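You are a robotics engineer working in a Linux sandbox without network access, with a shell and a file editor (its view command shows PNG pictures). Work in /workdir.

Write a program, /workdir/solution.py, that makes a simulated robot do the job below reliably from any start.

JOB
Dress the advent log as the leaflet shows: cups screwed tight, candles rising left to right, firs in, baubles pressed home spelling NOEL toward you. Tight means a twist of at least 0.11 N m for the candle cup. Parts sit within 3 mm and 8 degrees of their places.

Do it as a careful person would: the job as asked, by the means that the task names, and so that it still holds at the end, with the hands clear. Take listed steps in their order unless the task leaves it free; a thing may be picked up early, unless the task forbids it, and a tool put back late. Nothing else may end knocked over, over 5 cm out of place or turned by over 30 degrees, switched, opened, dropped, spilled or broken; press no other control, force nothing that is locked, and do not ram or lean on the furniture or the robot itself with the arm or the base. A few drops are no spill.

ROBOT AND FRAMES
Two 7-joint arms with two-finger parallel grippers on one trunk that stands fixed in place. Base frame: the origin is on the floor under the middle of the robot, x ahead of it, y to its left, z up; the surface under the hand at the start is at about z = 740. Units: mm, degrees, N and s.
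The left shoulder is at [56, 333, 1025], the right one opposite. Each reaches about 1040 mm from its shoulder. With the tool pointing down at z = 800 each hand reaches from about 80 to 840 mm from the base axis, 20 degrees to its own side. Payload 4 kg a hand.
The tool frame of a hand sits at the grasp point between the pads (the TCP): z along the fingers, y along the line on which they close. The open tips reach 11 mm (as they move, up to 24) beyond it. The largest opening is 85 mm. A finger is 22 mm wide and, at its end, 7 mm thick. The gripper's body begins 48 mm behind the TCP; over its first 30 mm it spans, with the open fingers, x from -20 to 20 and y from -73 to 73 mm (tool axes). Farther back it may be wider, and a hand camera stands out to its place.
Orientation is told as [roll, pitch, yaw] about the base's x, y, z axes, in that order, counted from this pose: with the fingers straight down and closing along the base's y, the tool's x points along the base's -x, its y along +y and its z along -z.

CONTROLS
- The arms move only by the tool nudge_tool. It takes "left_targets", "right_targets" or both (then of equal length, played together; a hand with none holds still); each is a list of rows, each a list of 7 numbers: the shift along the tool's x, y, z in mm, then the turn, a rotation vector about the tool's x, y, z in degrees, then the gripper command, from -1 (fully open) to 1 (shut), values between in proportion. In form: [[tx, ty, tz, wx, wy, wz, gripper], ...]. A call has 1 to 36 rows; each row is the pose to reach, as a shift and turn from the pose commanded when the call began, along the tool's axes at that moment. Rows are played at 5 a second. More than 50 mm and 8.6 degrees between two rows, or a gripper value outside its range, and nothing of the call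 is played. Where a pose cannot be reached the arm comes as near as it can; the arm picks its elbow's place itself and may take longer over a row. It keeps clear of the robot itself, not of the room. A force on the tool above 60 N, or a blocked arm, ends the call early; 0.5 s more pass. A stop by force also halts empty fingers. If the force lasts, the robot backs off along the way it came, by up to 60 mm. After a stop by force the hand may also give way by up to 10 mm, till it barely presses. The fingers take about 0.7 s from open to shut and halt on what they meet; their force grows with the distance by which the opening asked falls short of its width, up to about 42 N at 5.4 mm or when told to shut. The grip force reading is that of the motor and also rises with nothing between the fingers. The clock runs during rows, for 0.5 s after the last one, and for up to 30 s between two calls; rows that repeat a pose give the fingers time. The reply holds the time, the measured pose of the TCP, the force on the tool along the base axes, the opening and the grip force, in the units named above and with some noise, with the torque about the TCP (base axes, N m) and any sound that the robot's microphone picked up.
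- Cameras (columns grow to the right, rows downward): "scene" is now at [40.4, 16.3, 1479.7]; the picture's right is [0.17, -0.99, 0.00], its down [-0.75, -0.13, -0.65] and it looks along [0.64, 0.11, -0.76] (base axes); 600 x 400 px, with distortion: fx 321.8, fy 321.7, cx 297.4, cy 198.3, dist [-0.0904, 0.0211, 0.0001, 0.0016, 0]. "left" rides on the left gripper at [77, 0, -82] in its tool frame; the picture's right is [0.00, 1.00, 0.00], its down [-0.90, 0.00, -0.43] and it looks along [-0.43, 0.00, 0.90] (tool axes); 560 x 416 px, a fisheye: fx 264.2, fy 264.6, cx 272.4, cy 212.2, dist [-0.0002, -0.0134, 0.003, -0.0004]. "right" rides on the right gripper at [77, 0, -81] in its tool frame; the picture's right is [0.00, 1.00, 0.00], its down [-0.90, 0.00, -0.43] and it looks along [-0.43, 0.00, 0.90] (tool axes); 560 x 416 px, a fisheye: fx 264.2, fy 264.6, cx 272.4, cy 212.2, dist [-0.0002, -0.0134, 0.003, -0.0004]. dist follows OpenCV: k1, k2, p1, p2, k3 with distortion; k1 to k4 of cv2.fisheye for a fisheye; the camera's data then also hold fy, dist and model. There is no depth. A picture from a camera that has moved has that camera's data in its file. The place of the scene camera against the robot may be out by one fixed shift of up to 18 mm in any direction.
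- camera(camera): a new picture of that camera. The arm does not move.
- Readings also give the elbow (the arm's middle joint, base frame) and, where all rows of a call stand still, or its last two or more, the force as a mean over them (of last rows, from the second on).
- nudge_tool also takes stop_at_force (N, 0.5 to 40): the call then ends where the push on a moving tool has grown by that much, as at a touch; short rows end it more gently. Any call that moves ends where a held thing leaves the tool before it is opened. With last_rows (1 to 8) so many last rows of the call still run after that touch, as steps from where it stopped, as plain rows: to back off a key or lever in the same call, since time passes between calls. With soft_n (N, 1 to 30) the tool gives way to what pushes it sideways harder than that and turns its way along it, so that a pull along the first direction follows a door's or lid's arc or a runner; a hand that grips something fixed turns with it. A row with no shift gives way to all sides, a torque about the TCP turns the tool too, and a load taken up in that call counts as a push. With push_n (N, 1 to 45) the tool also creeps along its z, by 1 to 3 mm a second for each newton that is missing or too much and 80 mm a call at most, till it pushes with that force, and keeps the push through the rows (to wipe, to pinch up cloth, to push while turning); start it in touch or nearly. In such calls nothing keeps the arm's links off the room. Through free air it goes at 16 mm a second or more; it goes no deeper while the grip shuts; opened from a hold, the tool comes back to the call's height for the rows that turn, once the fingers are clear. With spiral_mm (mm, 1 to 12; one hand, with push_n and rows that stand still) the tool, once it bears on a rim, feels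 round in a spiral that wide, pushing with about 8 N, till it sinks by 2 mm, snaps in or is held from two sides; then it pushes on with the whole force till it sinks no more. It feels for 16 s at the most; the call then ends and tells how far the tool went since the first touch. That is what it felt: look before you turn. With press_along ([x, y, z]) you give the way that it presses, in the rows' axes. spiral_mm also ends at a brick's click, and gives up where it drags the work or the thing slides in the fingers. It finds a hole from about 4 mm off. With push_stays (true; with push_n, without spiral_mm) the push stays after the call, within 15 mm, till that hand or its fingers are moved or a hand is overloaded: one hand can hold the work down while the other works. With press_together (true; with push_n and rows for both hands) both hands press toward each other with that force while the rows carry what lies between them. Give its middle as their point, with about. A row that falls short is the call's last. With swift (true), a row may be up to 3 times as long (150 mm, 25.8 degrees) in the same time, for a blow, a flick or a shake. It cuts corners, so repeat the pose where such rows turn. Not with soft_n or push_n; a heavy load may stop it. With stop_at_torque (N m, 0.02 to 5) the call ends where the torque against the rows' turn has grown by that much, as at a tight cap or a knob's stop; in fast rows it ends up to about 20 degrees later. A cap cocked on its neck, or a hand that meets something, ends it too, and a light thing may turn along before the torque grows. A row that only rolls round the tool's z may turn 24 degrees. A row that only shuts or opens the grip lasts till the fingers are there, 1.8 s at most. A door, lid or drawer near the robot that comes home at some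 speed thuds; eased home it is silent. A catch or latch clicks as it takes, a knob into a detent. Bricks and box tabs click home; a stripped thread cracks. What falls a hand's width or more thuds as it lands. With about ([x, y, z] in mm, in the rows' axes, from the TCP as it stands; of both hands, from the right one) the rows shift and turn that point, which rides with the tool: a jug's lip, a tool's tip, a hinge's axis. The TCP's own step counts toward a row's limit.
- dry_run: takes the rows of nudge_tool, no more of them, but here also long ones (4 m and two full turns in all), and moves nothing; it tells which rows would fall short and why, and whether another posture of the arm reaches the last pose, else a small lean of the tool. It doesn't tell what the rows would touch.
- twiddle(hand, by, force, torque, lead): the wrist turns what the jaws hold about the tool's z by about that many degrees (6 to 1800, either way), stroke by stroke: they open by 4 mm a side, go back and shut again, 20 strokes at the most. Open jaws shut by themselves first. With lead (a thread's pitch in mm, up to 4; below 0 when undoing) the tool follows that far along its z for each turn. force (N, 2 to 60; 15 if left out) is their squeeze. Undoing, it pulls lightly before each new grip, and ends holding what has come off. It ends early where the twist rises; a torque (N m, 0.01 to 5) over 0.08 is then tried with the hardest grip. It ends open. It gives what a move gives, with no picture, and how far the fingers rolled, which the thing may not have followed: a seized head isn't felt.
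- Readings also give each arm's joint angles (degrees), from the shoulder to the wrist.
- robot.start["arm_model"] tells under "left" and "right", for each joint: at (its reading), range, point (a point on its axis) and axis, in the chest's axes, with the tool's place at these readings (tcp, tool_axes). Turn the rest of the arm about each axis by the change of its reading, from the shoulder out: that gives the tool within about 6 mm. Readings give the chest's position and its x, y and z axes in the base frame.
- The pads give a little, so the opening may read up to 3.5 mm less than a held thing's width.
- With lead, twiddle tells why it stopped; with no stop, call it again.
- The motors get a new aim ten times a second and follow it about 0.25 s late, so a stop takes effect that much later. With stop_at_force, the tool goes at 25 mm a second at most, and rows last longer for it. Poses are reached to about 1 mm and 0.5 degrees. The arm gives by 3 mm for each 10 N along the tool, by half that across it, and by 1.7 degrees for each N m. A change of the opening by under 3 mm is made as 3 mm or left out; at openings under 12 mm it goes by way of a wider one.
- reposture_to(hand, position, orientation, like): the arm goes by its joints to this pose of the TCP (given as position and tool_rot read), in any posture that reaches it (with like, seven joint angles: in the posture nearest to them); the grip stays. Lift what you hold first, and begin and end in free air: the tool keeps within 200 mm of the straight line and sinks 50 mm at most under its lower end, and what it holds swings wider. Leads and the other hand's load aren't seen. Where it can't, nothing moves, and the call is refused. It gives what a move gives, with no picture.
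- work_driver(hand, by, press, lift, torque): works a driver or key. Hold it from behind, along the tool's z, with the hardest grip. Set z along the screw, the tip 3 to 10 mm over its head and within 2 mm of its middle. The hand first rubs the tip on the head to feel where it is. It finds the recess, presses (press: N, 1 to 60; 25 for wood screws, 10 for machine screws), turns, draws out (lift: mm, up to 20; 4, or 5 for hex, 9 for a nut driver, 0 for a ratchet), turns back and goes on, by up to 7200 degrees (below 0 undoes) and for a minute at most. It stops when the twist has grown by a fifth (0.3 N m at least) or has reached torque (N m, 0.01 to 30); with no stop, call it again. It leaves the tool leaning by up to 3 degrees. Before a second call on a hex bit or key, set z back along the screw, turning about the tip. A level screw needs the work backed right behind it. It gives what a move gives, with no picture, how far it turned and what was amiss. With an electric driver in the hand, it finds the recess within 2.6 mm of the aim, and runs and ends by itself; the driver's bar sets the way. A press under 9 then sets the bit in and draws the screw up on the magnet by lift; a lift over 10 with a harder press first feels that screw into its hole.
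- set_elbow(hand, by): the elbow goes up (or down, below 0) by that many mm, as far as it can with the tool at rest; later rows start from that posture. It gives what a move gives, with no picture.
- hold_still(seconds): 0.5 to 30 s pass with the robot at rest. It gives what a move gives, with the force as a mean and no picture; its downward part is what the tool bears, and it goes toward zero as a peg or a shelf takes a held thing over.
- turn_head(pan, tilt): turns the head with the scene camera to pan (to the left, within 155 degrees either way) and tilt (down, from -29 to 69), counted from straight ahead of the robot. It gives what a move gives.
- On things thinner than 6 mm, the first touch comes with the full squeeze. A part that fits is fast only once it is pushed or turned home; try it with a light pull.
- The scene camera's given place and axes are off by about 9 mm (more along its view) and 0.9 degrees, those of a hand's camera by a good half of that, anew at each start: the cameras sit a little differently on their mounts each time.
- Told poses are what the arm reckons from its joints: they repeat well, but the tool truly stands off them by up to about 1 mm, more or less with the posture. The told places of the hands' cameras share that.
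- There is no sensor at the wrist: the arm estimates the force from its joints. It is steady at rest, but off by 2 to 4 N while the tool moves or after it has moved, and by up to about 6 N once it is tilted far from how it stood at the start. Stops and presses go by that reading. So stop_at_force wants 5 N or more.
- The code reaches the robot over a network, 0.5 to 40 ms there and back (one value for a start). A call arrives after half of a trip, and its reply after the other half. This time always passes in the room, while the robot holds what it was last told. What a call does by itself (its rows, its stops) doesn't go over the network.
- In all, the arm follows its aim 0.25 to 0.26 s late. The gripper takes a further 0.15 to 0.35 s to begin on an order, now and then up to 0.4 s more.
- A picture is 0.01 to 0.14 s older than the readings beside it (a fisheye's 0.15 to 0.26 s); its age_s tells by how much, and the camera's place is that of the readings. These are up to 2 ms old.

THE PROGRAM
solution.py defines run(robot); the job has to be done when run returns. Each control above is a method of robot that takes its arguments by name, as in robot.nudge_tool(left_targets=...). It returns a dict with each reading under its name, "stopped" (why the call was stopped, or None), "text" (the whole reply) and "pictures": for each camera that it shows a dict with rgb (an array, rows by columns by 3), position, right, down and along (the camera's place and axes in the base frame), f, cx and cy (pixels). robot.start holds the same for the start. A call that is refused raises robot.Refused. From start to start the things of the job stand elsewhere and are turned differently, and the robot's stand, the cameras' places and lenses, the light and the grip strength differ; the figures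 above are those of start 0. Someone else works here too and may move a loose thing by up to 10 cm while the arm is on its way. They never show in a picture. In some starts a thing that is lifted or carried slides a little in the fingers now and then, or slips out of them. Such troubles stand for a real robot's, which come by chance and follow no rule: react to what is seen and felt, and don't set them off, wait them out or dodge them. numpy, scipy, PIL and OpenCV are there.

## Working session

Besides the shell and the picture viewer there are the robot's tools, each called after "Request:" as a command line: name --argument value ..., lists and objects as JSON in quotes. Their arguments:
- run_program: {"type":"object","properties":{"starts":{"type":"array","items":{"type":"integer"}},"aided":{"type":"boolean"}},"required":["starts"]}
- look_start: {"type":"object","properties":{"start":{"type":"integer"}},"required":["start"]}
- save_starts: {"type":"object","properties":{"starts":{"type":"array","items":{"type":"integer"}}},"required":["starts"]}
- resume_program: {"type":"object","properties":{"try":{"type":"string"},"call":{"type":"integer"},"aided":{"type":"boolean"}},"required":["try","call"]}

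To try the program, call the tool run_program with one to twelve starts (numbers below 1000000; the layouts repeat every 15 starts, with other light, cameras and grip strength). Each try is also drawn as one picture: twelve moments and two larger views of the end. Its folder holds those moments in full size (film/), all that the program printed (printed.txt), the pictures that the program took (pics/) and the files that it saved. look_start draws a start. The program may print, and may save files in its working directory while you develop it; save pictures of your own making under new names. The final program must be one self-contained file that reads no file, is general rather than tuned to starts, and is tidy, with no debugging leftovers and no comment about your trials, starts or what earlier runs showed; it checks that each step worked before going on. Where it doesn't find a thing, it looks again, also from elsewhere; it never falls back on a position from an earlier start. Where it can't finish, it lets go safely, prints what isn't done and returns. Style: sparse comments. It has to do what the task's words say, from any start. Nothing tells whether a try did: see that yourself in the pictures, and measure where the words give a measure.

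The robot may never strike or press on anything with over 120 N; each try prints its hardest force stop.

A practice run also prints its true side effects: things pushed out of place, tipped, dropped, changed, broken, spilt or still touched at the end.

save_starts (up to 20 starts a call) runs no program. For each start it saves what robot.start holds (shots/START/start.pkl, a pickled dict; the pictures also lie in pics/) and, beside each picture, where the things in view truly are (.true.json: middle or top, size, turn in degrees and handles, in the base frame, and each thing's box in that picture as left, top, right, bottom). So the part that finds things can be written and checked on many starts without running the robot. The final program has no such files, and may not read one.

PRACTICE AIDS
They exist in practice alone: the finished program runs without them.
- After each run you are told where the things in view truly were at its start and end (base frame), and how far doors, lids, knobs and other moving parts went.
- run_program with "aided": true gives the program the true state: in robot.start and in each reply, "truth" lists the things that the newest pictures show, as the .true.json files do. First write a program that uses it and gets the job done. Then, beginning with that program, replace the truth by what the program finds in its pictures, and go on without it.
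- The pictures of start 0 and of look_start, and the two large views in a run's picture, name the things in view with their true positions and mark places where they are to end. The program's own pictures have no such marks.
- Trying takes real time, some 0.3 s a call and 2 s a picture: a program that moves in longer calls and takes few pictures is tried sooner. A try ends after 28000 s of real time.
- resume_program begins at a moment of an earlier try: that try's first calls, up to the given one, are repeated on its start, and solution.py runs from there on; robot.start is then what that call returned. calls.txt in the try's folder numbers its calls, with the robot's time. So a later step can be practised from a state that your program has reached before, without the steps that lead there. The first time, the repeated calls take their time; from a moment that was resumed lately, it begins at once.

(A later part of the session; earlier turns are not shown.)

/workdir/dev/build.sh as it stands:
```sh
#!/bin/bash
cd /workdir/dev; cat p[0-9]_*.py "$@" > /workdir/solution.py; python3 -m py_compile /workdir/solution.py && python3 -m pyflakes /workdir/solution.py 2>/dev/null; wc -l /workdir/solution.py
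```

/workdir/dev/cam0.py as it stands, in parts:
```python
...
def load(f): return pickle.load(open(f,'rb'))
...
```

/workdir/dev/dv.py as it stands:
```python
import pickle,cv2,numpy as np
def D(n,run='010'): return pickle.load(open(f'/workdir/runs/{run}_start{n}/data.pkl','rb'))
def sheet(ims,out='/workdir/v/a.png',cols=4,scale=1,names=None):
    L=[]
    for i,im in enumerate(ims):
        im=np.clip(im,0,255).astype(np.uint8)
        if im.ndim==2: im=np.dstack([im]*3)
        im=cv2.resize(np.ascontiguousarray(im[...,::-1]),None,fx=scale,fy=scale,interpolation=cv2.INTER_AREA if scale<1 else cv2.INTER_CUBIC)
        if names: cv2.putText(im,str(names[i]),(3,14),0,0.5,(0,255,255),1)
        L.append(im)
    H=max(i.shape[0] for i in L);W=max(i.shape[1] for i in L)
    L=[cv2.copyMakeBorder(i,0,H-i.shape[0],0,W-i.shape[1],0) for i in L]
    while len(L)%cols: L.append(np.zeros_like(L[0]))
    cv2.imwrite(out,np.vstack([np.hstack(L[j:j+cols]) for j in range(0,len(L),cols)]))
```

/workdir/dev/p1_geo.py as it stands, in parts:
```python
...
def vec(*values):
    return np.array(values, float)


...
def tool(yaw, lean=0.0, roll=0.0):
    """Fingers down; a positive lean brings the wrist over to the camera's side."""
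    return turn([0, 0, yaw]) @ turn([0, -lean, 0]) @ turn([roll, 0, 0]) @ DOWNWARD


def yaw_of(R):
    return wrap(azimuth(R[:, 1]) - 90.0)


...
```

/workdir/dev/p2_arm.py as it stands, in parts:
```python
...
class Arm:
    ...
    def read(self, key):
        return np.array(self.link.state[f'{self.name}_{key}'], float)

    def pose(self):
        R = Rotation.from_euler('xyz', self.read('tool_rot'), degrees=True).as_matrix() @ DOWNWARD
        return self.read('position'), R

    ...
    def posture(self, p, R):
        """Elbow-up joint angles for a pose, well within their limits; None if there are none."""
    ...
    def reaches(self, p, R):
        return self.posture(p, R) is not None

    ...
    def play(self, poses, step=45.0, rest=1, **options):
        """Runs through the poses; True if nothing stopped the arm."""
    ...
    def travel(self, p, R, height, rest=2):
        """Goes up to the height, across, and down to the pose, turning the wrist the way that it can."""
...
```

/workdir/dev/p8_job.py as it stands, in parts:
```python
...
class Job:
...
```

```bash
cd /workdir/dev && cat p8_job.py dbg.py
```

```text
# ---------------------------------------------------------------- the job

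POKES = [np.zeros(3)] + [r * heading(a) for r, step in ((1.3, 60), (2.6, 30)) for a in range(0, 360, step)]


class Job:
    ATTEMPTS = 5

    def __init__(self, robot):
        self.link, self.table = Link(robot), Table()
        self.left, self.right = self.hands = [Hand(self.link, name, self.table) for name in ('left', 'right')]
        self.views = []

    def other(self, hand):
        return self.left if hand is self.right else self.right

    # ---- looking

    def overview(self):
        for hand in self.hands:
            hand.park()
        self.views = [hand.look() for hand in self.hands]
        return self.views

    def survey(self):
        self.table.read(self.overview())

    def find_log(self):
        self.table.find_boards(self.overview())
        if not self.table.log:
            raise Trouble('the log is not in sight')
        for hand in self.hands:
            hand.calibrate([(20, 15, 290), (55, 10, 230), (90, 15, 210), (35, 30, 220)])
            hand.park()

    def sharpen(self):
        for hand in self.hands:
            hand.calibrate([(-25, 0, 150), (45, 5, 260), (125, 0, 160)])
            hand.park()

    def follow(self, hand, board, spot):
        """Looks for a board from where the hand is; returns how far it had moved."""
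        view, before = hand.look(), board.place(spot)
        if self.table.track(board, view, spot) is None:
            self.table.find_boards([view, self.other(hand).look()])
            self.table.track(board, view, spot)
        return norm(board.place(spot) - before)

    def measure(self, thing, views):
        if not thing.find_again(views, self.table.solids([thing])):
            raise Trouble(f'the {thing.name} is no longer where it was seen')

    def study_ball(self, hand, ball):
        """Measures a lying bauble and its pin from straight above."""
        view = hand.peer(ball.middle, -hand.side * 40, -18, 170)
        self.measure(ball, [view])
        ball.find_pin([view] + self.views)
        return view

    # ---- gripping

    def first_clear(self, hand, thing, poses, opening):
        """The first of the poses that the hand reaches, and can come down to without touching anything else."""
        heights = self.table.heights([thing])
        for margin in (5, 3, 1):
            grown = ndimage.maximum_filter(heights, margin)
            for p, R in poses:
                if hand.headroom(p, R, opening, grown) > 1.5 and hand.reaches(p, R) and hand.reaches(p + 30 * UP, R):
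                    return p, R
        return None

    def grip(self, hand, thing, grips, measure):
        """Hovers over a part, measures it again from there, and grips it by the first good one of its grips."""
        for _ in range(3):
            grip = self.first_clear(hand, thing, grips(), thing.opening)
            if grip is None:
                raise Trouble(f'the {thing.name} cannot be gripped where it is')
            p, R = grip
            hand.opening = thing.opening
            hand.go(hand.within_reach(p + 62 * UP, R), R)
            measure(hand.look())
            alike = [(q, S) for q, S in grips() if norm(rotvec_of(R.T @ S)) < 9]
            again = self.first_clear(hand, thing, alike, thing.opening)
            if again and norm(again[0] - p) < 12:
                p, R = again
                hand.move(hand.within_reach(p + 36 * UP, R), R, rest=0)
                return hand.grasp(thing, p, R)
        raise Trouble(f'the {thing.name} does not stay where it was seen')

    def pick(self, hand, thing, grips, measure):
        self.grip(hand, thing, grips, measure)
        if not hand.shift(26 * UP, step=9.0, rest=0):
            raise Trouble(f'the {thing.name} did not come up: {self.link.state["stopped"]}')

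    def top_grips(self, hand, ball):
        across_pin = azimuth(ball.axis)
        yaws = sorted(by_nearness(0), key=lambda y: abs(wrap(2 * y)) + abs(wrap(y + across_pin + hand.side * 60)) / 6)
        poses = [(ball.middle + 7 * UP, tool(across_pin + y)) for y in yaws if abs(wrap(2 * y)) <= 100]
        return [pose for pose in (hand.leaned(*pose, ball.middle, 16) for pose in poses) if pose]

    def set_aside(self, thing, avoid=False):
        """Moves a loose part to a free place on its side of the table."""
        hand = self.left if isinstance(thing, Bauble) else self.right
        if not hand.reaches(thing.middle + 40 * UP, tool(-hand.side * 60)):
            hand = self.other(hand)
        if isinstance(thing, Bauble):
            above = self.study_ball(hand, thing)
            self.pick(hand, thing, lambda: self.top_grips(hand, thing), lambda v: self.measure(thing, [v, above]))
        else:
            self.pick(hand, thing, thing.grips, lambda view: self.measure(thing, [view]))
        self.put_down(hand, avoid)

    def put_down(self, hand, avoid=False):
        """Sets the held part on a free place of the table: a bauble lying, anything else upright."""
        thing = hand.carried()
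        spot = self.table.free_spot(vec(425, hand.side * 335), hand.side, 65, avoid)
        if isinstance(thing, Bauble):
            pads = hand.pose()[1][:, 1]
            hinge = unit(np.cross(UP, thing.axis)) if thing.tilt > 30 else pads
            laid = turn(hinge * np.clip(Bauble.LYING - thing.tilt, -25, 65)) @ thing.R
            turns = [turn([0, 0, yaw - azimuth(-laid[:, 2])]) @ laid for yaw in by_nearness(-90)]
            poses = [hand.placing(spot + Bauble.RADIUS * UP - Bauble.STEM * R[:, 2], R) for R in turns]
        else:
            poses = [hand.placing(spot, hand.upright(yaw)) for yaw in by_nearness(yaw_of(hand.aim[1]))]
        pose = self.first_clear(hand, thing, [(p + 1.5 * UP, R) for p, R in poses], hand.gap + 12)
        if pose is None:
            raise Trouble(f'there is no way to put the {thing.name} down')
        p, R = pose
        hand.go(p + 14 * UP, R, rest=0)
        hand.check_grip()
        hand.move(p - 5 * UP, step=2.0, stop_at_force=6, rest=0)
        self.table.things.append(hand.carried())
        hand.let_go(12)

    # ---- the log

    def bring_log(self):
        table = self.table
        for _ in range(8):
            self.survey()
            between = np.mean([board.pose[1] for board in table.boards[1:]] or [0])
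            route = table.log_route(vec(490, np.clip(between, -40, 60)))
            if norm(route[-1, :2] - table.log.pose[:2]) < 30 and abs(wrap(table.log.yaw + 90)) < 3:
                return
            swept = np.min([Log(*pose).clearance(GRID) for pose in route], 0)
            swept = np.minimum(swept, Log(*route[-1]).clearance(GRID) - 14)
            for thing in [t for t in table.things if not t.holder and swept[cell_of(t.body())].min() < 16]:
                self.set_aside(thing, swept < 12)
                for hand in self.hands:
                    hand.park()
            self.drag_log(route)
        raise Trouble('the log does not come to its place')

    def plan_drag(self, route):
        """A pinch of an outer stud for each hand, and how many poses of the route the two can follow."""
        def ways(hand, stud):
            found = []
            for yaw, lean in itertools.product(range(0, 360, 20), (8, -8, 20, -20)):
                poses, roll = [], None
                for pose in route:
                    poses.append(Log(*pose).pinch(stud, yaw, lean))
                    q = hand.posture(*poses[-1])
                    if q is None or (roll is not None and abs(q[6] - roll) > 70):
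                        poses.pop()
                        break
                    roll = q[6]
                found.append(((stud, yaw, lean), [hand.balls(*pose, 24) for pose in poses]))
            return [way for way in found if len(way[1]) > 1]

        best = (0, None, 0)
        for studs in itertools.permutations((Log.studs[0], Log.studs[3])):
            uncrossed = [np.subtract(*Log(*pose).place(studs)[:, 1]) > -45 for pose in route]
            for (left, a), (right, b) in itertools.product(*map(ways, self.hands, studs)):
                room = np.minimum.accumulate([apart(*pair) * ok for *pair, ok in zip(a, b, uncrossed)] + [-1.0])
                count = int(np.argmax(room < 4))
                score = count + min(room[count - 1], 45) / 15 - (abs(left[2]) + abs(right[2])) / 20
                best = max(best, (score, (left, right), count), key=lambda entry: entry[0])
        if best[2] < min(len(route), 4):
            raise Trouble('the studs of the log are out of reach')
        return best[1:]

    def drag_log(self, route):
        """Slides the log by its outer studs, as far along the route as the arms go."""
        log = self.table.log
        pinches, count = self.plan_drag(route)
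        for hand, pinch in zip(self.hands, pinches):
            p, R = log.pinch(*pinch)
            hand.opening = 26
            hand.go(hand.within_reach(p + 60 * UP, R), R)
            if self.follow(hand, log, pinch[0]) > 12:
                return self.release_log()
            p, R = log.pinch(*pinch)
            hand.move(p + 16 * UP, R, rest=0)
            hand.lower(p)
            hand.settle(p, R, 0.8)
            hand.squeeze(5.5)
        route = route[:count] + log.pose - route[0]
        route = np.array([np.interp(np.arange(0, count - 0.9, 0.5), range(count), column) for column in route.T]).T
        for first in range(0, len(route), 30):
            spins = [(turn([0, 0, pose[2] - log.yaw]), at_height(pose, 0)) for pose in route[first:first + 30]]
            ways = [[(to + spin @ (hand.aim[0] - at_height(log.pose, 0)), spin @ hand.aim[1]) for spin, to in spins]
                    for hand in self.hands]
            rows = {f'{hand.name}_targets': hand.rows(way) for hand, way in zip(self.hands, ways)}
            stopped = self.link.call('nudge_tool', **rows)['stopped']
            for hand, way in zip(self.hands, ways):
                hand.aim = hand.pose() if stopped else way[-1]
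            reached = np.argmin([norm(p - self.left.aim[0]) for p, _ in ways[0]]) if stopped else len(spins) - 1
            self.table.move_board(log, route[first + reached])
            if stopped:
                break
        self.release_log()

    def release_log(self):
        for hand in self.hands:
            if hand.gap < 15:
                hand.open_to(24)
        for hand in self.hands:
            if hand.aim[0][2] < Log.top + 60:
                hand.move(hand.within_reach(hand.aim[0] + 45 * UP, hand.aim[1]), rest=0)

    # ---- putting parts into their seats

    def seated_pose(self, hand, seat, turns):
        heights = self.table.heights()
        for R in turns():
            pose = hand.placing(seat.foot, R)
            if hand.reaches(*pose) and hand.headroom(*pose, hand.gap + 8, heights) > 0:
                return pose
        raise Trouble(f'the {hand.held.name} cannot be brought to its place')

    def both_views(self, hand, seat):
        """The hand's own picture and, if the other hand watches, that one's."""
        return [hand.look()] + [seat.board.anchor(h.look(), seat.spot) for h in self.hands if h.watching]

    def check_hold(self, hand, seat):
        """Measures with both cameras whether the held part has slid or turned in the fingers."""
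        hand.check_grip()
        watcher = self.other(hand)
        watcher.watching = watcher.watching or watcher.watch(hand)
        views, thing = self.both_views(hand, seat), hand.carried()
        if len(views) > 1:
            seen = thing.copy().refit(views, *hand.pose(), self.table.solids())
            if seen.match > 0.7 and max(norm(seen.foot - thing.foot), norm(seen.middle - thing.middle)) > 1.5:
                thing.foot, thing.R = seen.foot, seen.R
        if seat.board is self.table.log and isinstance(thing, (Candle, Bauble)):
            thing.read_front(views[:1])
        hand.attach(thing)

    def offer(self, hand, seat, turns):
        """Carries the held part to just over its seat, and measures both."""
        for _ in range(3):
            p, R = self.seated_pose(hand, seat, turns)
            hand.go(hand.within_reach(p + (seat.depth + 32) * UP, R), R)
            hand.check_grip()
            if self.follow(hand, seat.board, seat.spot) < 6:
                break
        p, R = self.seated_pose(hand, seat, turns)
        hand.lower(p + (seat.depth + 10) * UP, R)
        self.check_hold(hand, seat)

    def proud(self, hand, seat):
        return hand.carried().foot[2] - seat.foot[2]

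    def feel_in(self, hand, seat, turns):
        """Lowers the part at the seat and, while it meets the rim, at points around it; True once it is in."""
        p, R = self.seated_pose(hand, seat, turns)
        for poke in POKES:
            start = p + poke + (seat.depth + 3.5) * UP
            hand.move(start, R, step=10.0)
            hand.settle(start, R, 0.6)
            hand.move(hand.aim[0] - (seat.depth + 4.5) * UP, step=2.0, stop_at_force=6, rest=0)
            if self.proud(hand, seat) > seat.depth / 2:
                hand.press(10)
            hand.check_grip()
            if self.proud(hand, seat) < seat.depth / 2:
                return True
            hand.shift(5 * UP, rest=0)
        return False

    def insert(self, hand, seat, turns, forces=()):
        for _ in range(3):
            self.offer(hand, seat, turns)
            if self.feel_in(hand, seat, turns):
                break
        else:
            raise Trouble(f'the {hand.held.name} does not go in')
        for force in forces:
            if 'snap' in self.link.state['text'] or hand.press(force):
                break

    def leave(self, hand, seat):
        thing = hand.carried()
        thing.foot, thing.R, thing.holder = seat.foot, stance(UP, thing.front), seat.board.name
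        hand.let_go()
        return thing.sink(seat.depth)

    # ---- the parts

    def nearest(self, things, hand, what):
        if not things:
            raise Trouble(f'{what} is not in sight')
        return min(things, key=lambda thing: norm(thing.middle - hand.shoulder))

    def fit_cup(self, index):
        hand, log = self.right, self.table.log
        seat = Seat(log, Log.studs[index], 11, 8)
        cup = self.nearest(self.table.loose(Cup), hand, 'a cup')
        self.pick(hand, cup, cup.grips, lambda view: self.measure(cup, [view]))
        self.insert(hand, seat, lambda: map(hand.upright, by_nearness(-30)))
        p, R = hand.carried().foot + 27.5 * UP, tool(yaw_of(hand.aim[1]))
        hand.held = None
        self.other(hand).park()
        if hand.off(p, R) > 1.5:
            hand.open_to(44)
            hand.move(p, R)
        for _ in range(4):
            text = self.link.call('twiddle', hand=hand.name, by=1440, force=20, torque=0.2, lead=1.0)['text']
            hand.aim, hand.opening = hand.pose(), hand.gap
            if 'twist' in text:
                break
        else:
            raise Trouble('the cup does not get tight')
        hand.let_go(4)
        cup = Cup(log.place(seat.spot))
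        cup.holder = log.name
        self.table.fitted['cup', index] = cup

    def fit_candle(self, index):
        hand, table, length = self.right, self.table, Candle.LENGTHS[index]
        seat = Seat(table.log, Log.studs[index], 28, 14)
        candle = self.nearest([c for c in table.loose(Candle) if c.length == length], hand, 'the candle')
        aside = hand.peer(candle.point(length - 30), azimuth(candle.front) + 140, 15, 190)
        self.pick(hand, candle, candle.grips, lambda view: self.measure(candle, [view, aside]))
        self.insert(hand, seat, lambda: [facing(table.log)], (8,))
        table.fitted['candle', index] = self.leave(hand, seat)

    def fit_fir(self, index):
        hand, table = self.left, self.table
        seat = Seat(table.log, Log.slots[index], 0, 12)
        fir = self.nearest(table.loose(Fir), hand, 'a fir')
        ahead = hand.peer(fir.middle, azimuth(fir.front) + 180, 22, 180)
        table.track(table.pick_rack, ahead)
        self.measure(fir, [ahead])

        def grips():
            return [pose for pose in (hand.leaned(*grip, fir.point(60), 6) for grip in fir.grips()) if pose]

        def turns():
            both = [facing(table.log), turn([0, 0, 180]) @ facing(table.log)]
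            return sorted(both, key=lambda R: abs(wrap(yaw_of(R @ hand.hold[1].T) - (90 if index else -90))))

        self.pick(hand, fir, grips, lambda view: None)
        self.insert(hand, seat, turns, (15, 25))
        table.fitted['fir', index] = self.leave(hand, seat)

    def stand_in_rack(self, ball):
        """Takes a lying bauble with the hand aslant, and stands it in a free hole of the rack."""
        hand, table, rack = self.left, self.table, self.table.pick_rack

        def grips():
            poses = [tool(azimuth(ball.axis) + aside, lean) for lean in (-30, -36) for aside in (0, 12, -12)]
            return [(ball.middle - 7 * R[:, 2], R) for R in poses]

        above = self.study_ball(hand, ball)
        if abs(ball.tilt - Bauble.LYING) > 10 or not self.first_clear(hand, ball, grips(), 64):
            self.set_aside(ball)
            above = self.study_ball(hand, ball)
        self.pick(hand, ball, grips, lambda view: self.measure(ball, [view, above]))
        heights = ndimage.maximum_filter(table.heights(), 5)
        seats = [Seat(rack, hole, 0, 14) for hole in rack.holes]
        free = [seat for seat in seats if all(norm((t.foot - seat.foot)[:2]) > 30 for t in table.things)]
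        for yaw, seat in itertools.product(by_nearness(90), free):
            pose = hand.placing(seat.foot, hand.upright(yaw))
            if hand.reaches(*pose) and hand.headroom(*pose, 56, heights) > 5:
                break
        else:
            raise Trouble('no hole of the rack can be reached')
        self.insert(hand, seat, lambda: map(hand.upright, by_nearness(yaw)))
        table.things.append(self.leave(hand, seat))
        self.right.park()

    def turn_to_front(self, hand, thing, yaw, within):
        """Twists a standing part where it is, till its letter or numeral is seen to face a way."""
        for _ in range(8):
            view = hand.peer(thing.point(thing.label()[0]), yaw + 180, 28, 150)
            self.measure(thing, [view])
            off = wrap(azimuth(thing.front) - yaw) if thing.read_front([view]) > thing.LEGIBLE else 95.0
            if abs(off) < within:
                return
            top = thing.point(thing.length - 15)
            spins = [(top, tool(start)) for start in by_nearness(-hand.side * 90 + off / 2)
                     if all(self.first_clear(hand, thing, [(top, tool(start - share * off))], thing.opening)
                            for share in np.linspace(0, 1, 7))]
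            holder = thing.holder
            self.grip(hand, thing, lambda: [(thing.point(thing.length - 15), R) for _, R in spins], lambda view: None)
            hand.move(hand.aim[0], turn([0, 0, -off]) @ hand.aim[1])
            thing.holder = hand.carried() and holder
            self.table.things.append(thing.sink(14))
            hand.let_go()
        raise Trouble(f'the front of the {thing.name} is not found')

    def fit_bauble(self, index):
        hand, table = self.left, self.table
        seat = Seat(table.log, Log.holes[index], 0, 14)
        ball = self.nearest([b for b in table.loose(Bauble) if b.letter == 'NOEL'[index]], hand, 'the bauble')
        if not ball.holder:
            self.stand_in_rack(ball)
        self.turn_to_front(hand, ball, 190, 25)

        def measure(view):
            self.measure(ball, [view])
            ball.read_front([view])

        self.pick(hand, ball, ball.grips, measure)
        self.insert(hand, seat, lambda: [facing(table.log)], (20, 32, 45))
        table.fitted['bauble', index] = self.leave(hand, seat)

    # ---- the order of things

    def recover(self):
        """Frees the hands after a mishap."""
        for hand in self.hands:
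            hand.aim = hand.pose()
            if hand.watching:
                hand.park()
        for hand in self.hands:
            if hand.held and hand.gap > 1.5:
                hand.shift(30 * UP, rest=0)
                self.put_down(hand)
            elif hand.aim[0][2] < 900:
                hand.let_go(12)
            hand.held = None

    def attempt(self, name, step, *arguments):
        for _ in range(self.ATTEMPTS):
            try:
                if arguments:
                    self.survey()
                step(*arguments)
                return True
            except Trouble as trouble:
                print(f'{name}: {trouble}')
                self.recover()
        return False

    def run(self):
        if not (self.attempt('finding the log', self.find_log) and self.attempt('placing the log', self.bring_log)):
            return
        self.attempt('looking at the log', self.sharpen)
        for i in range(4):
            self.attempt(f'cup {i + 1}', self.fit_cup, i)
        for i in (3, 2, 1, 0):
            self.attempt(f'candle {i + 1}', self.fit_candle, i)
        for i in (1, 0):
            self.attempt(f'fir {i + 1}', self.fit_fir, i)
        lying = {ball.letter for ball in self.table.loose(Bauble) if not ball.holder}
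        for i in sorted(range(4), key=lambda i: 'NOEL'[i] in lying):
            self.attempt(f'bauble {"NOEL"[i]}', self.fit_bauble, i)
        self.survey()


def run(robot):
    Job(robot).run()


# ================================================================ development hooks
import functools, pickle, time, traceback, os
np.set_printoptions(precision=1, suppress=True, linewidth=200)
NAMES = {'cup': 'candle cup', 'candle': 'advent candle', 'fir': 'flat fir', 'bauble': 'letter bauble', 'log': 'birch log', 'pick rack': 'pick rack'}
DBG = {'n': 0, 'link': None, 'job': None}
def note(*a):
    print('[%d %.0fs]' % (DBG['n'], DBG['link'].state['time']), *a)
def true_of(name, near):
    ts = [t for t in DBG['link'].state.get('truth') or [] if t['name'] == NAMES[name]]
    return min(ts, key=lambda t: norm(vec(*t['centre'])[:len(near)] - near)) if ts else None
def versus(th):
    c = th.point(th.length / 2); t = true_of(th.name, c)
    if not t: return ''
    return 'err %s tilt %.0f/%d yaw %.0f/%d' % (c - t['centre'], th.tilt, t['tilt'], wrap(azimuth(th.front) + 90), t['yaw'])
_call = Link.call
def call(self, control, **k):
    DBG['link'] = self; DBG['n'] += 1
    r = _call(self, control, **k)
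    extra = [x.strip() for x in r['text'].split('\n') if any(w in x for w in ('heard', 'went since', 'rolled', 'strokes', 'stopped'))]
    if control in ('twiddle', 'reposture_to') or (extra and not ('changed by as much' in r['text'] and len(extra) == 1)):
        h = k.get('hand') or ('left' if 'left_targets' in k else 'right')
        note('   ', control, k.get('push_n', ''), vec(*r[h + '_position']), '|'.join(x[:95] for x in extra))
    return r
Link.call = call
def hook(cls, name, before=None, after=None):
    f = getattr(cls, name)
    @functools.wraps(f)
    def g(self, *a, **k):
        if before: before(self, *a, **k)
        r = f(self, *a, **k)
        if after: after(self, r, *a, **k)
        return r
    setattr(cls, name, g)
def logerr(b):
    t = true_of(b.name, b.pose[:2]); return '%s err %s' % (b.pose, vec(*(b.pose[:2] - t['centre'][:2]), wrap(b.yaw - t['yaw']))) if t else b.pose
def checkpoint(s, name, *a):
    note('==', name)
    pickle.dump({'mounts': [h.mount for h in s.hands], 'fitted': list(s.table.fitted), 'log': s.table.log and s.table.log.pose, 'n': DBG['n']}, open('ck_%s.pkl' % name.replace(' ', '_'), 'wb'))
hook(Job, 'attempt', lambda s, name, *a: DBG['link'] and checkpoint(s, name))
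hook(Hand, 'calibrate', after=lambda s, r, a: note('mount', s.name, np.round(s.mount, 2).tolist(), logerr(s.table.log)))
hook(Job, 'survey', after=lambda s, r: note('survey', logerr(s.table.log), ' '.join(getattr(t, 'letter', t.name[:3]) + (str(int(t.length)) if t.name == 'candle' else '') + ('*' if t.holder else '') for t in s.table.things)))
hook(Hand, 'grasp', lambda s, th, p, R: note('take', th.name, getattr(th, 'letter', ''), p, round(yaw_of(R)), versus(th), 'm %.2f' % th.match))
def keep(name, **k):
    pickle.dump(k, open('d_%s_%d.pkl' % (name, DBG['n']), 'wb'))
def lite(th):
    return dict(name=th.name, foot=th.foot.copy(), R=th.R.copy(), length=th.length, letter=getattr(th, 'letter', ''), holder=th.holder)
def before_refit(s, views, p, R, hidden):
    keep('refit', thing=lite(s), origins=[v.origin for v in views], axes=[v.axes for v in views], p=p, R=R, hidden=hidden, truth=true_of(s.name, s.point(s.length / 2)))
    DBG['was'] = s.foot.copy(); DBG['wasv'] = versus(s)
for K in (Thing, Bauble):
    hook(K, 'refit', before_refit, lambda s, r, v, *a: note('hold', DBG['wasv'], '-> foot', s.foot - DBG['was'], versus(s), 'm %.2f c %.2f d %d' % (s.match, s.cover, norm(v[1].origin - s.foot))))
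hook(Hand, 'watch', after=lambda s, r, o: r or note('no watch'))
hook(Job, 'feel_in', lambda s, *a: DBG.update(n0=DBG['n']), lambda s, r, h, seat, t: note('in' if r else 'NOT IN', '%.1f' % s.proud(h, seat), (h.carried().foot - seat.foot)[:2], 'calls', DBG['n'] - DBG['n0'], logerr(seat.board)))
hook(Job, 'leave', lambda s, h, seat: note('leave %.1f' % s.proud(h, seat), 'gap', h.gap))
hook(Job, 'plan_drag', after=lambda s, r, route: note('drag', r, len(route), route[r[1] - 1]))
hook(Job, 'release_log', lambda s: note('slid', [h.read('wrist_force') for h in s.hands], [h.gap for h in s.hands]))
hook(Thing, 'read_front', after=lambda s, r, v: note('read', s.label()[1], '%.2f' % r, versus(s)))
_run = run
def run(robot):
    try: _run(robot)
    except Exception: traceback.print_exc(file=__import__('sys').stdout)
    note('end')
```

```bash
cd /workdir/runs && ls | tail -15 && ls 012_start35 && head -c 1500 012_start35/calls.txt && cat ../dev/lib.py ../dev/rp.py ../dev/ed.py ../dev/f2.py
```

```text
009_start20
009_start28
010_start16
010_start19
010_start20
010_start28
011_start16
011_start20
012_start31
012_start32
012_start33
012_start34
012_start35
012_start37
013_start35
calls.txt
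ck_placing_the_log.pkl
film
film.png
pics
printed.txt
solution.py
1 4.8 s nudge_tool
2 9.5 s nudge_tool
3 10.9 s nudge_tool
4 15.6 s nudge_tool
5 20.3 s nudge_tool
6 21.7 s nudge_tool
7 21.7 s camera
8 21.8 s camera
9 27.2 s nudge_tool
10 31.9 s nudge_tool
11 33.4 s nudge_tool
12 33.5 s camera
13 35.7 s nudge_tool
14 35.7 s camera
15 37.9 s nudge_tool
16 37.9 s camera
17 40.9 s nudge_tool
18 40.9 s camera
19 46.1 s nudge_tool
20 50.8 s nudge_tool
21 52.1 s nudge_tool
22 56.9 s nudge_tool
23 61.8 s nudge_tool
24 63.1 s nudge_tool
25 63.2 s camera
26 65.4 s nudge_tool
27 65.4 s camera
28 67.6 s nudge_tool
29 67.6 s camera
30 70.4 s nudge_tool
31 70.5 s camera
32 75.7 s nudge_tool
33 81.0 s nudge_tool
34 81.1 s camera
35 81.1 s camera
36 92.2 s nudge_tool
37 96.9 s nudge_tool
38 99.2 s nudge_tool
39 99.3 s camera
40 104.4 s nudge_tool
41 109.7 s nudge_tool
42 109.7 s camera
43 110.6 s nudge_tool
44 113.0 s nudge_tool
45 114.6 s nudge_tool
46 115.5 s nudge_tool
47 116.7 s nudge_tool
48 121.7 s nudge_tool
49 123.6 s nudge_tool
50 126.3 s nudge_tool
51 127.6 s nudge_tool
52 129.3 s nudge_tool
53 134.3 s nudge_tool
54 137.7 s nudge_tool
55 142.4 s nudge_tool
56 147.2 s nudge_tool
57 147.2 s camera
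58 148.0 s nudge_tool
59 150.3 s nudge_tool
60 152.4 s nudge_tool
61 153.3 s nudge_tool
62 154.4 s nudge_tool
63 156.1 s nudge_tool
64 157.2 s nudge_tool
65 157.9 s nudge_tool
66 158.9 s nudge_tool
67 159.9 s nudge_tool
import glob,os
for _f in sorted(glob.glob('/workdir/dev/p[0-9]_*.py')): exec(compile(open(_f).read(),_f,'exec'))
from dv import *
from tr import *
from rp import *
def RV(run,call):
    P=pic(run,call); return View(P,mounts(run).get(P["hand"],np.zeros(6)))
import glob,json,cv2,re,numpy as np,functools
@functools.lru_cache(None)
def index(run):
    d=f'/workdir/runs/{run}'
    calls=[int(l.split()[0]) for l in open(d+'/calls.txt') if l.split() and l.split()[-1]=='camera']
    fs=sorted([f for f in glob.glob(d+'/pics/*.png') if '/000_' not in f],key=lambda f:int(f.split('/')[-1].split('_')[0]))
    assert len(calls)>=len(fs),(len(calls),len(fs))
    return dict(zip(calls[len(calls)-len(fs):],fs))
def pfile(run,call): return index(run)[call]
def pic(run,call):
    f=pfile(run,call); P=json.load(open(f[:-4]+'.json')); P={k:(np.array(v) if isinstance(v,list) else v) for k,v in P.items()}
    P['rgb']=cv2.imread(f)[...,::-1]; P['hand']=f[:-4].split('_')[-1]; return P
def mounts(run):
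    M={}
    for l in open(f'/workdir/runs/{run}/printed.txt'):
        m=re.search(r'mount (\w+) (\[.*?\])',l)
        if m: M[m[1]]=np.array(eval(m[2]))
    return M
if __name__=='__main__':
    import sys; from mont import mont
    import argparse
    a=argparse.ArgumentParser(); a.add_argument('run'); a.add_argument('calls',type=int,nargs='*'); a.add_argument('-c',type=int,default=3); a.add_argument('-s',type=float,default=1); a.add_argument('-k',default=None)
    a=a.parse_args()
    if not a.calls: print(' '.join('%d%s'%(c,f.split('_')[-1][0]) for c,f in index(a.run).items()))
    else: mont([pfile(a.run,c) for c in a.calls],'/workdir/v/a.png',a.c,a.s,True,a.k and list(map(int,a.k.split(','))))
def sub(f,a,b,n=1):
    s=open(f).read(); assert s.count(a)>=1,(f,a); open(f,'w').write(s.replace(a,b,n))
def between(f,a,b,new):
    s=open(f).read(); i=s.index(a); j=s.index(b,i) if b else len(s); open(f,'w').write(s[:i]+new+s[j:])
from lib import *
from c7 import overlay
np.set_printoptions(precision=1,suppress=True,linewidth=200)
def toolpose(P):
    S=json.load(open('/workdir/start0/pics/000_%s.json'%P['hand'])); st=pickle.load(open('/workdir/shots/0/start.pkl','rb'))
    R0=Rotation.from_euler('xyz',st[P['hand']+'_tool_rot'],degrees=True).as_matrix()@DOWNWARD; p0=np.array(st[P['hand']+'_position'])
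    A0=np.array([S['right'],S['down'],S['along']])@R0; c0=(S['position']-p0)@R0
    R=np.array([P['right'],P['down'],P['along']]).T@A0
    u,_,v=np.linalg.svd(R); R=u@v
    return P['position']-R@c0,R
if __name__=='__main__':
  ims=[]
  for run,rows in (('011_start16',[(239,107),(262,92),(286,77),(309,62),(442,'N'),(466,'O'),(474,'O'),(548,'E'),(556,'E'),(621,'L'),(628,'L'),(720,'L'),(726,'L')]),('011_start20',[(445,107),(470,92),(493,77),(517,62),(630,'N'),(655,'O'),(671,'O'),(713,'E'),(775,'E'),(782,'E'),(820,'L'),(835,'L')])):
    L={int(re.match(r'\[(\d+)',l)[1]):l.strip() for l in open(f'/workdir/runs/{run}/printed.txt') if ' hold ' in l}
    for c,k in rows:
        V=RV(run,c); p,R=toolpose(V.picture); yaw=float(re.search(r'yaw (\S+)/',L[c])[1]); F=turn([0,0,yaw-90])
        th=Bauble(p+7*R[:,2],k,F) if isinstance(k,str) else Candle(p-(k-15)*UP,F,k)
        m0=th.point(th.length/2); th.refit([V],p,R,[]); r=th.read_front([V])
        print(run[-2:],c,k,'moved',m0-th.point(th.length/2),'tilt %.1f'%th.tilt,'m %.2f c %.2f'%(th.match,th.cover),'round %.2f'%getattr(th,'roundness',0),'read %.2f %.0f'%(r,wrap(azimuth(th.front)+90)),'|',L[c].split('hold')[1])
        ims.append(overlay(V,th,pad=10))
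  sheet(ims,cols=9,scale=0.62)
```

```bash
cd /workdir/dev && cat mock.py kin0.py | head -120; cat dv.py | head -40
```

```text
import pickle, json, sys, numpy as np, runpy
from scipy.spatial.transform import Rotation as Rot
exec(open('/workdir/dev/base0.py').read().split('class X')[0]); exec(open('/workdir/dev/kin0.py').read())
class Mock:
    class Refused(Exception): pass
    def __init__(s,n):
        s.start=pickle.load(open(f'/workdir/shots/{n}/start.pkl','rb'))
        T={}
        for c in ('scene','left','right'):
            for t in json.load(open(f'/workdir/shots/{n}/pics/000_{c}.true.json'))['things']: T[(t['name'],tuple(t['centre']))]=t
        s.start['truth']=list(T.values()); s.st=dict(s.start); s.t=0; s.short=0; s.rep=0
        s.K={h:Kin(s.start,h) for h in('left','right')}; s.q={h:s.K[h].at.copy() for h in s.K}; s.cmd={h:s.K[h].fk(s.q[h])[:2] for h in s.K}
    def out(s):
        for h in s.K:
            p,R,_,_=s.K[h].fk(s.q[h]); s.st[h+'_position']=p.tolist(); s.st[h+'_tool_rot']=Rot.from_matrix(R@R0).as_euler('xyz',degrees=True).tolist(); s.st[h+'_joint angles']=s.q[h].round(1).tolist()
        s.st['time']=s.t; return dict(s.st)
    def nudge_tool(s,**k):
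        for h in s.K:
            if h+'_targets' in k:
                rows=np.array(k[h+'_targets']); assert len(rows)<=36; p0,Ra=s.cmd[h]; prev=np.zeros(7)
                for r in rows:
                    assert np.linalg.norm(r[:3]-prev[:3])<=50 and np.linalg.norm(torv(rv(prev[3:6]).T@rv(r[3:6])))<=8.6; prev=r
                    p,R=p0+Ra@r[:3],Ra@rv(r[3:6]); s.q[h],e=s.K[h].ik(p,R,s.q[h],40)
                s.cmd[h]=(p,R); s.t+=.2*len(rows)+.5; s.st[h+'_finger_gap']=(1-r[6])*42.5
                if e>3: s.short+=1; print('  mock short',h,p.round(),round(e),s.q[h].round())
        return s.out()
    def reposture_to(s,hand,position,orientation,like=None):
        s.rep+=1; s.q[hand],e=s.K[hand].ik(np.array(position),ori(*orientation),like); s.cmd[hand]=(np.array(position),ori(*orientation)); print('  mock reposture',np.round(like),s.q[hand].round()); return s.out()
    def camera(s,camera): return s.out()
if __name__=='__main__':
    import os; os.chdir('/tmp'); run=runpy.run_path('/workdir/solution.py')['run']
    for n in map(int,sys.argv[1:]): print('==',n); run(Mock(n))
class Kin:
    def __init__(s,start,h):
        m=start['arm_model'][h]; C=np.array(start['chest axes']).T; o=np.array(start['chest position'])
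        s.at=np.array(m['at']); s.lim=np.array(m['range']); s.pt=np.array(m['point'])@C.T+o; s.ax=np.array(m['axis'])@C.T
        s.ax/=np.linalg.norm(s.ax,axis=1)[:,None]
        s.tcp=C@np.array(m['tcp'])+o; s.R=Rot.from_matrix(C@np.array(m['tool_axes']).T).as_matrix()
    def fk(s,q):
        R=np.eye(3); t=np.zeros(3); P=[];A=[]
        for Ri,p,a in zip(Rot.from_rotvec(s.ax*np.radians(q-s.at)[:,None]).as_matrix(),s.pt,s.ax):
            P.append(R@p+t); A.append(R@a); t=t+R@(p-Ri@p); R=R@Ri
        return R@s.tcp+t,R@s.R,np.array(P),np.array(A)
    def ik(s,p,R,q,n=60):
        q=np.array(q,float)
        for _ in range(n):
            pc,Rc,P,A=s.fk(q); err=np.r_[p-pc,300*Rot.from_matrix(R@Rc.T).as_rotvec()]
            if np.linalg.norm(err)<.05: break
            J=np.vstack([np.cross(A,pc-P).T,300*A.T])
            dq=np.degrees(J.T@np.linalg.solve(J@J.T+100*np.eye(6),err)); dq*=min(1,15/np.abs(dq).max())
            q=np.clip(q+dq,s.lim[:,0],s.lim[:,1])
        return q,np.linalg.norm(err)
import pickle,cv2,numpy as np
def D(n,run='010'): return pickle.load(open(f'/workdir/runs/{run}_start{n}/data.pkl','rb'))
def sheet(ims,out='/workdir/v/a.png',cols=4,scale=1,names=None):
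    L=[]
    for i,im in enumerate(ims):
        im=np.clip(im,0,255).astype(np.uint8)
        if im.ndim==2: im=np.dstack([im]*3)
        im=cv2.resize(np.ascontiguousarray(im[...,::-1]),None,fx=scale,fy=scale,interpolation=cv2.INTER_AREA if scale<1 else cv2.INTER_CUBIC)
        if names: cv2.putText(im,str(names[i]),(3,14),0,0.5,(0,255,255),1)
        L.append(im)
    H=max(i.shape[0] for i in L);W=max(i.shape[1] for i in L)
    L=[cv2.copyMakeBorder(i,0,H-i.shape[0],0,W-i.shape[1],0) for i in L]
    while len(L)%cols: L.append(np.zeros_like(L[0]))
    cv2.imwrite(out,np.vstack([np.hstack(L[j:j+cols]) for j in range(0,len(L),cols)]))
```

```bash
cd /workdir/dev && cat > e8.py <<'EOF'

import pickle
def run(robot):
    job=Job(robot); h=job.right; log=[]
    rng=np.random.default_rng(1)
    def rec(tag):
        p,R=h.pose(); log.append((tag,p,R,h.read('joint angles'),h.read('elbow')))
    poses=[(vec(480,-400,1090),tool(50,27)),(vec(450,-100,1000),tool(-30)),(vec(450,100,1000),tool(-30)),(vec(450,100,1000),tool(0,22)),(vec(450,-100,1000),tool(0,22)),(vec(450,-350,1000),tool(-30)),(vec(450,-350,1000),tool(-120)),(vec(600,-350,1000),tool(-170))]
    poses=poses[1:]+[(vec(600,-350,1000),tool(90)),(vec(500,-100,1000),tool(70,22)),(vec(480,-400,1090),tool(50,27)),(vec(400,-400,1000),tool(50,27)),(vec(400,-400,950),tool(40,22)),(vec(600,-200,950),tool(60,22)),(vec(450,-100,1000),tool(-30)),(vec(370,-380,1090),tool(22,27)),(vec(450,-100,1000),tool(-30)),(vec(370,-380,1090),tool(22,27)),(vec(450,-100,1000),tool(90))]
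    rec('start')
    for p,R in poses:
        try: h.travel(p,R,900,rest=1)
        except Trouble as t: print(t)
        rec('arrive'); q0=h.read('joint angles')
        h.play([h.aim],rest=15); rec('rest')
        print(p,round(yaw_of(R)),q0.round(),h.read('joint angles').round(),np.round(h.posture(p,R)) if h.reaches(p,R) else None)
    pickle.dump(log,open('q.pkl','wb'))
EOF
./build.sh e8.py
```

```text
1833 /workdir/solution.py
```

Request:
run_program --starts '[0]'

```text
start 0: the program ran to its end; ended at 134 s after 40 calls; force stops 0; side effects: none; picture: runs/014_start0/film.png
truly, at the start (base frame, mm): birch log middle [650.0, 55.0, 768.0], turned -123.0 degrees; advent candle middle [719.0, -250.0, 775.0], turned -90.0 degrees; advent candle middle [783.0, -186.0, 783.0], turned -90.0 degrees; advent candle middle [719.0, -186.0, 790.0], turned -90.0 degrees; advent candle middle [783.0, -250.0, 798.0], turned -90.0 degrees; flat fir middle [768.0, 393.0, 794.0], turned -88.0 degrees; flat fir middle [771.0, 313.0, 794.0], turned -88.0 degrees; candle cup middle [557.0, -175.0, 754.0], turned -95.0 degrees; letter bauble middle [688.0, 316.0, 779.0], turned -88.0 degrees; candle cup middle [437.0, -261.0, 754.0], turned 57.0 degrees; letter bauble middle [482.0, 368.0, 757.0], turned -128.0 degrees; candle cup middle [630.0, -174.0, 754.0], turned -52.0 degrees; letter bauble middle [642.0, 470.0, 757.0], turned 6.0 degrees; candle cup middle [647.0, -247.0, 754.0], turned 112.0 degrees; letter bauble middle [412.0, 253.0, 757.0], turned 101.0 degrees
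truly, at the end (base frame, mm): birch log middle [650.0, 55.0, 768.0], turned -123.0 degrees; advent candle middle [719.0, -250.0, 775.0], turned -90.0 degrees; advent candle middle [783.0, -186.0, 783.0], turned -90.0 degrees; advent candle middle [719.0, -186.0, 790.0], turned -90.0 degrees; advent candle middle [783.0, -250.0, 798.0], turned -90.0 degrees; flat fir middle [768.0, 393.0, 794.0], turned -88.0 degrees; flat fir middle [771.0, 313.0, 794.0], turned -88.0 degrees; candle cup middle [557.0, -175.0, 754.0], turned -95.0 degrees; letter bauble middle [688.0, 316.0, 779.0], turned -88.0 degrees; candle cup middle [437.0, -261.0, 754.0], turned 57.0 degrees; letter bauble middle [482.0, 368.0, 757.0], turned -128.0 degrees; candle cup middle [630.0, -174.0, 754.0], turned -52.0 degrees; letter bauble middle [642.0, 470.0, 757.0], turned 6.0 degrees; candle cup middle [647.0, -247.0, 754.0], turned 112.0 degrees; letter bauble middle [412.0, 253.0, 757.0], turned 101.0 degrees; candle rack middle [751.0, -218.0, 748.0], turned -90.0 degrees
0. 1000.] -30 [ 13.  24. -25.  87.  11.  71. 110.] [ 13.  24. -25.  87.  11.  71. 110.] [ -8.  33. -63.  88.  30.  78.  92.]
[ 450.  100. 1000.] -30 [ 37.  42. -24.  57.  16.  84.  93.] [ 37.  42. -24.  57.  16.  84.  93.] [ 29.  45. -46.  57.  31.  88.  84.]
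[ 450.  100. 1000.] 0 [ 43.  33. -25.  77.  36.  66. 104.] [ 43.  33. -25.  77.  36.  66. 104.] [ 28.  39. -54.  78.  54.  76.  93.]
[ 450. -100. 1000.] 0 [ 18.  13. -26. 107.  28.  48. 121.] [ 18.  13. -26. 107.  28.  48. 121.] [-15.  28. -79. 107.  53.  65.  97.]
[ 450. -350. 1000.] -30 [-12.  15. -12.  99.   3.  67. 150.] [-12.  15. -12.  99.   3.  67. 150.] [-53.  29. -74.  99.  29.  74. 122.]
[ 450. -350. 1000.] -120 [-2. 14.  2. 99. -0. 67. 64.] [-2. 14.  2. 99. -0. 67. 64.] [-53.  29. -74.  99.  29.  74.  32.]
[ 600. -350. 1000.] -170 [ 4. 33. 12. 69. -7. 78. 17.] [ 4. 33. 12. 69. -7. 78. 17.] [-27.  41. -51.  68.  31.  84. -10.]
[ 600. -350. 1000.] 90 [ 16.  36.  36.  69. -20.  81. -73.] [ 16.  36.  36.  69. -20.  81. -73.] [ -27.   41.  -51.   68.   31.   84. -110.]
[ 500. -100. 1000.] 70 [  41.   20.   33.   98.  -36.   58. -103.] [  41.   20.   33.   98.  -36.   58. -103.] [ -27.   32.  -67.   97.   20.   52. -153.]
[ 480. -400. 1090.] 50 [ 10.  11.  47.  96. -36.  78. -86.] [ 10.  11.  47.  96. -36.  78. -86.] [ -84.   25.  -82.   94.    3.   66. -124.]
[ 400. -400. 1000.] 50 [  7.   6.  48. 118. -36.  63. -72.] [  7.   6.  48. 118. -36.  63. -72.] [-102.   26.  -90.  117.    3.   51. -117.]
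[ 400. -400.  950.] 40 [ 13.   9.  49. 125. -37.  50. -80.] [ 13.   9.  49. 125. -37.  50. -80.] [ -94.   28.  -87.  124.   16.   41. -140.]
[ 600. -200.  950.] 60 [ 26.  32.  36.  90. -45.  60. -94.] [ 26.  32.  36.  90. -45.  60. -94.] [ -29.   40.  -55.   89.   21.   50. -146.]
[ 450. -100. 1000.] -30 [ 19.  23. -17.  87.   7.  71. 113.] [ 19.  23. -17.  87.   7.  71. 113.] [ -8.  33. -63.  88.  30.  78.  92.]
[ 370. -380. 1090.] 22 [ -12.  -14.   13.  116.  -19.   60. -126.] [ -12.  -14.   13.  116.  -19.   60. -126.] [-137.   25. -136.  116.    8.   57. -158.]
[ 450. -100. 1000.] -30 [ 19.  23. -16.  87.   7.  70. 113.] [ 19.  23. -16.  87.   7.  70. 113.] [ -8.  33. -63.  88.  30.  78.  92.]
[ 370. -380. 1090.] 22 [ -12.  -15.   14.  117.  -18.   60. -126.] [ -12.  -15.   14.  117.  -18.   60. -126.] [-137.   25. -136.  116.    8.   57. -158.]
[ 450. -100. 1000.] 90 [  17.   24.  -20.   87.    8.   71. -128.] [  17.   24.  -20.   87.    8.   71. -128.] [  -8.   33.  -63.   88.   30.   78. -148.]
```

```bash
cd /workdir/runs && grep -c reposture 012_*/calls.txt; grep -n "reposture" 012_start35/calls.txt; cut -c1-230 012_start35/printed.txt | grep -v "^  " | head -40; python3 - <<'EOF'
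import json,glob,collections,numpy as np
R=collections.defaultdict(list)
for n in range(15):
    T={}
    for c in ('scene','left','right'):
        for t in json.load(open(f'/workdir/shots/{n}/pics/000_{c}.true.json'))['things']: T[(t['name'],tuple(t['centre']))]=t
    for t in T.values(): R[t['name']].append(t['centre'][:2]+[t['yaw']])
for k,v in R.items(): print(k,len(v),np.min(v,0),np.max(v,0))
EOF
```

```text
012_start31/calls.txt:0
012_start32/calls.txt:0
012_start33/calls.txt:0
012_start34/calls.txt:0
012_start35/calls.txt:0
012_start37/calls.txt:0
[18 41s] mount left [0.33, 5.17, 9.03, -0.2, 0.16, -0.2] [702.6 -81.5 103.9] err [ 0.6  1.5 -0.1]
[31 70s] mount right [2.36, -3.08, -2.16, -0.09, 0.08, -0.26] [702.1 -82.6 103.8] err [ 0.1  0.4 -0.2]
[33 81s] == placing the log
[35 81s] survey [702.1 -82.6 103.8] err [ 0.1  0.4 -0.2] can92* can62* can77* can107* fir* fir* N* O E L cup cup cup cup
[43 111s] take bauble L [489.2 121.9 769.5] -72 err [1.1 0.2 0.3] tilt 62/62 yaw 108/108 m 0.89
[58 148s] take cup  [ 544.5 -292.6  767.5] -30 err [-0.5  0.4  0. ] tilt 0/0 yaw -90/-106 m 0.98
placing the log: reposture_to was refused: it found no way there; nothing moved
Traceback (most recent call last):
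Refused: it found no way there; nothing moved

During handling of the above exception, another exception occurred:

Traceback (most recent call last):
<run_path>.Trouble: reposture_to was refused: it found no way there; nothing moved

During handling of the above exception, another exception occurred:

Traceback (most recent call last):
Refused: it found no way there; nothing moved

During handling of the above exception, another exception occurred:

Traceback (most recent call last):
<run_path>.Trouble: reposture_to was refused: it found no way there; nothing moved
[69 160s] end
birch log 15 [ 611.  -83. -123.] [716. 118. 117.]
advent candle 60 [ 689. -433. -117.] [ 845. -156.  -80.]
flat fir 30 [ 680.  171. -106.] [793. 513. -65.]
candle cup 60 [ 368. -433. -178.] [675. -13. 180.]
letter bauble 60 [ 379.   71. -179.] [723. 474. 171.]
candle rack 3 [ 724. -380.  -87.] [ 737. -189.  -82.]
pick rack 10 [ 665.  212. -106.] [710. 380. -90.]
```

```bash
cd /workdir/dev && grep -h " hold \|take cup" ../runs/012_start3[23]/printed.txt | cut -c1-200; python3 rp.py 012_start32; python3 rp.py 011_start16; grep "hold\| in " ../runs/011_start16/printed.txt | head -12 | cut -c1-160; cat c7.py | head -20
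```

```text
[141 351s] take cup  [ 472.9 -297.2  767.5] -30 err [-0.1 -0.2  0. ] tilt 0/0 yaw -90/-106 m 0.97
[151 365s] hold err [ 0.4 -0.4 -0.3] tilt 0/0 yaw -90/-106 -> foot [-18.7  15.2  21.7] err [-13.4  11.1  20. ] tilt 26/0 yaw -88/-106 m 0.87 c 0.71 d 250
[53 125s] take cup  [ 490.9 -165.   767.5] -30 err [-0.1  0.   0. ] tilt 0/0 yaw -90/142 m 0.97
[114 267s] take cup  [ 410.2 -314.8  767.5] -30 err [0.2 0.2 0. ] tilt 0/0 yaw -90/-84 m 0.97
[124 281s] hold err [ 0.3  0.2 -0.3] tilt 0/0 yaw -90/-84 -> foot [-14.1  14.2  16.9] err [-11.8  10.9  16. ] tilt 17/0 yaw -89/-84 m 0.88 c 0.73 d 265
5l 6r 10l 12l 14l 16l 22r 24r 26r 28r 32l 33r 36l 44r 59l 60r 63l 71r 86l 87r 90l 97r 114l 115r 119l 121l 123l 129r 131r 133r 136l 137r 140r 147r 150r 151l
5l 6r 10l 12l 14l 16l 22r 24r 26r 28r 31l 32r 36l 38l 54l 57l 71r 86r 98l 106r 118l 119r 121l 124l 126l 132r 134r 136r 139l 140r 143r 150r 160l 161r 164r 171r 182l 183r 186r 193r 204l 205r 208r 215r 226l 227r 230r 232r 239r 249l 250r 253r 255r 262r 272l 273r 276r 278r 286r 296l 297r 300r 302r 309r 319l 320r 324l 330l 331r 335l 341l 342r 346l 352l 353r 357l 363l 364r 368l 374l 375r 379l 385l 386r 390l 397l 398r 402l 408l 409r 413l 419l 420r 424l 430l 431r 435l 442l 452l 453r 457l 459l 466l 474l 476l 486l 492l 493r 495l 499l 500r 502l 506l 507r 509l 513l 514r 516l 520l 521r 523l 525l 527l 539l 541l 548l 556l 558l 568l 570l 576l 577r 579l 582l 589l 600l 601r 602l 603r 604l 605r 606l 607r 611l 613l 621l 628l 630l 640l 646l 647r 649l 651l 654l 667l 669l 676l 686l 704l 705r 709l 711l 719l 725l 727l 738l 755l 756r 760l 763l 780l 781r 783l 785l 802l 803r
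[150 345s] hold err [ 0.1 -0.9 -0.3] tilt 0/0 yaw -90/17 gap 29.9
[154 350s] in -0.1 [-0.2  0.6]
[171 472s] hold err [ 0.  -0.9  0.1] tilt 0/0 yaw -90/107 gap 29.9
[175 477s] in -0.0 [0.3 0. ]
[193 602s] hold err [-0.7 -0.2 -0.2] tilt 0/0 yaw -90/-35 gap 29.6
[197 607s] in -0.0 [0.4 0.2]
[215 730s] hold err [-0.  -0.2  0.2] tilt 0/0 yaw -90/-89 gap 29.6
[219 735s] in 0.0 [-0.  -0.2]
[239 859s] hold err [ 0.2 -0.3 -0.4] tilt 0/1 yaw -90/-90 gap 21.9
[243 864s] in 0.1 [0.4 0.7]
[262 903s] hold err [-0.2 -0.8  0.3] tilt 0/1 yaw -90/-91 gap 21.9
[266 909s] in 0.0 [-0.1 -0.4]
from lib import *
from c6 import VW
import time
np.set_printoptions(precision=1,suppress=True,linewidth=170)
rng=np.random.default_rng(0)
def overlay(V,th,z=3,pad=25):
    px=V.project(th.body()); lo=np.clip(px.min(0)-pad,0,V.size).astype(int); hi=np.clip(px.max(0)+pad,0,V.size).astype(int)
    im=np.ascontiguousarray(np.clip(np.exp(V.logs[lo[1]:hi[1],lo[0]:hi[0]])*190,0,255).astype(np.uint8))
    z=min(z,300/max(im.shape[:2])); im=cv2.resize(im,None,fx=z,fy=z,interpolation=cv2.INTER_CUBIC)
    for s in th.solids()+([th.sphere()] if isinstance(th,Bauble) else []):
        h=cv2.convexHull(np.round((((V.project(s)-lo+.5)*z-.5)*16)).astype(np.int32)); cv2.polylines(im,[h],True,(0,255,255),1,cv2.LINE_AA,4)
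    return im[::-1,::-1]
if __name__=='__main__':
  ims=[]
  for n in (16,19,20,28):
    d=D(n); T=d['T']; t0=time.time()
    for i in (0,1):
        c=vec(*of(T,'candle cup')[i]['centre']); V=VW(n,f'cup{i}')
        th=Cup(at_height(c+rng.normal(0,4,3),740)).fit([V]); print(n,'cup',(th.foot-c)[:2],'%.2f %.2f'%(th.match,th.cover),end='; ')
    if n in(16,28): ims.append(overlay(V,th))
```

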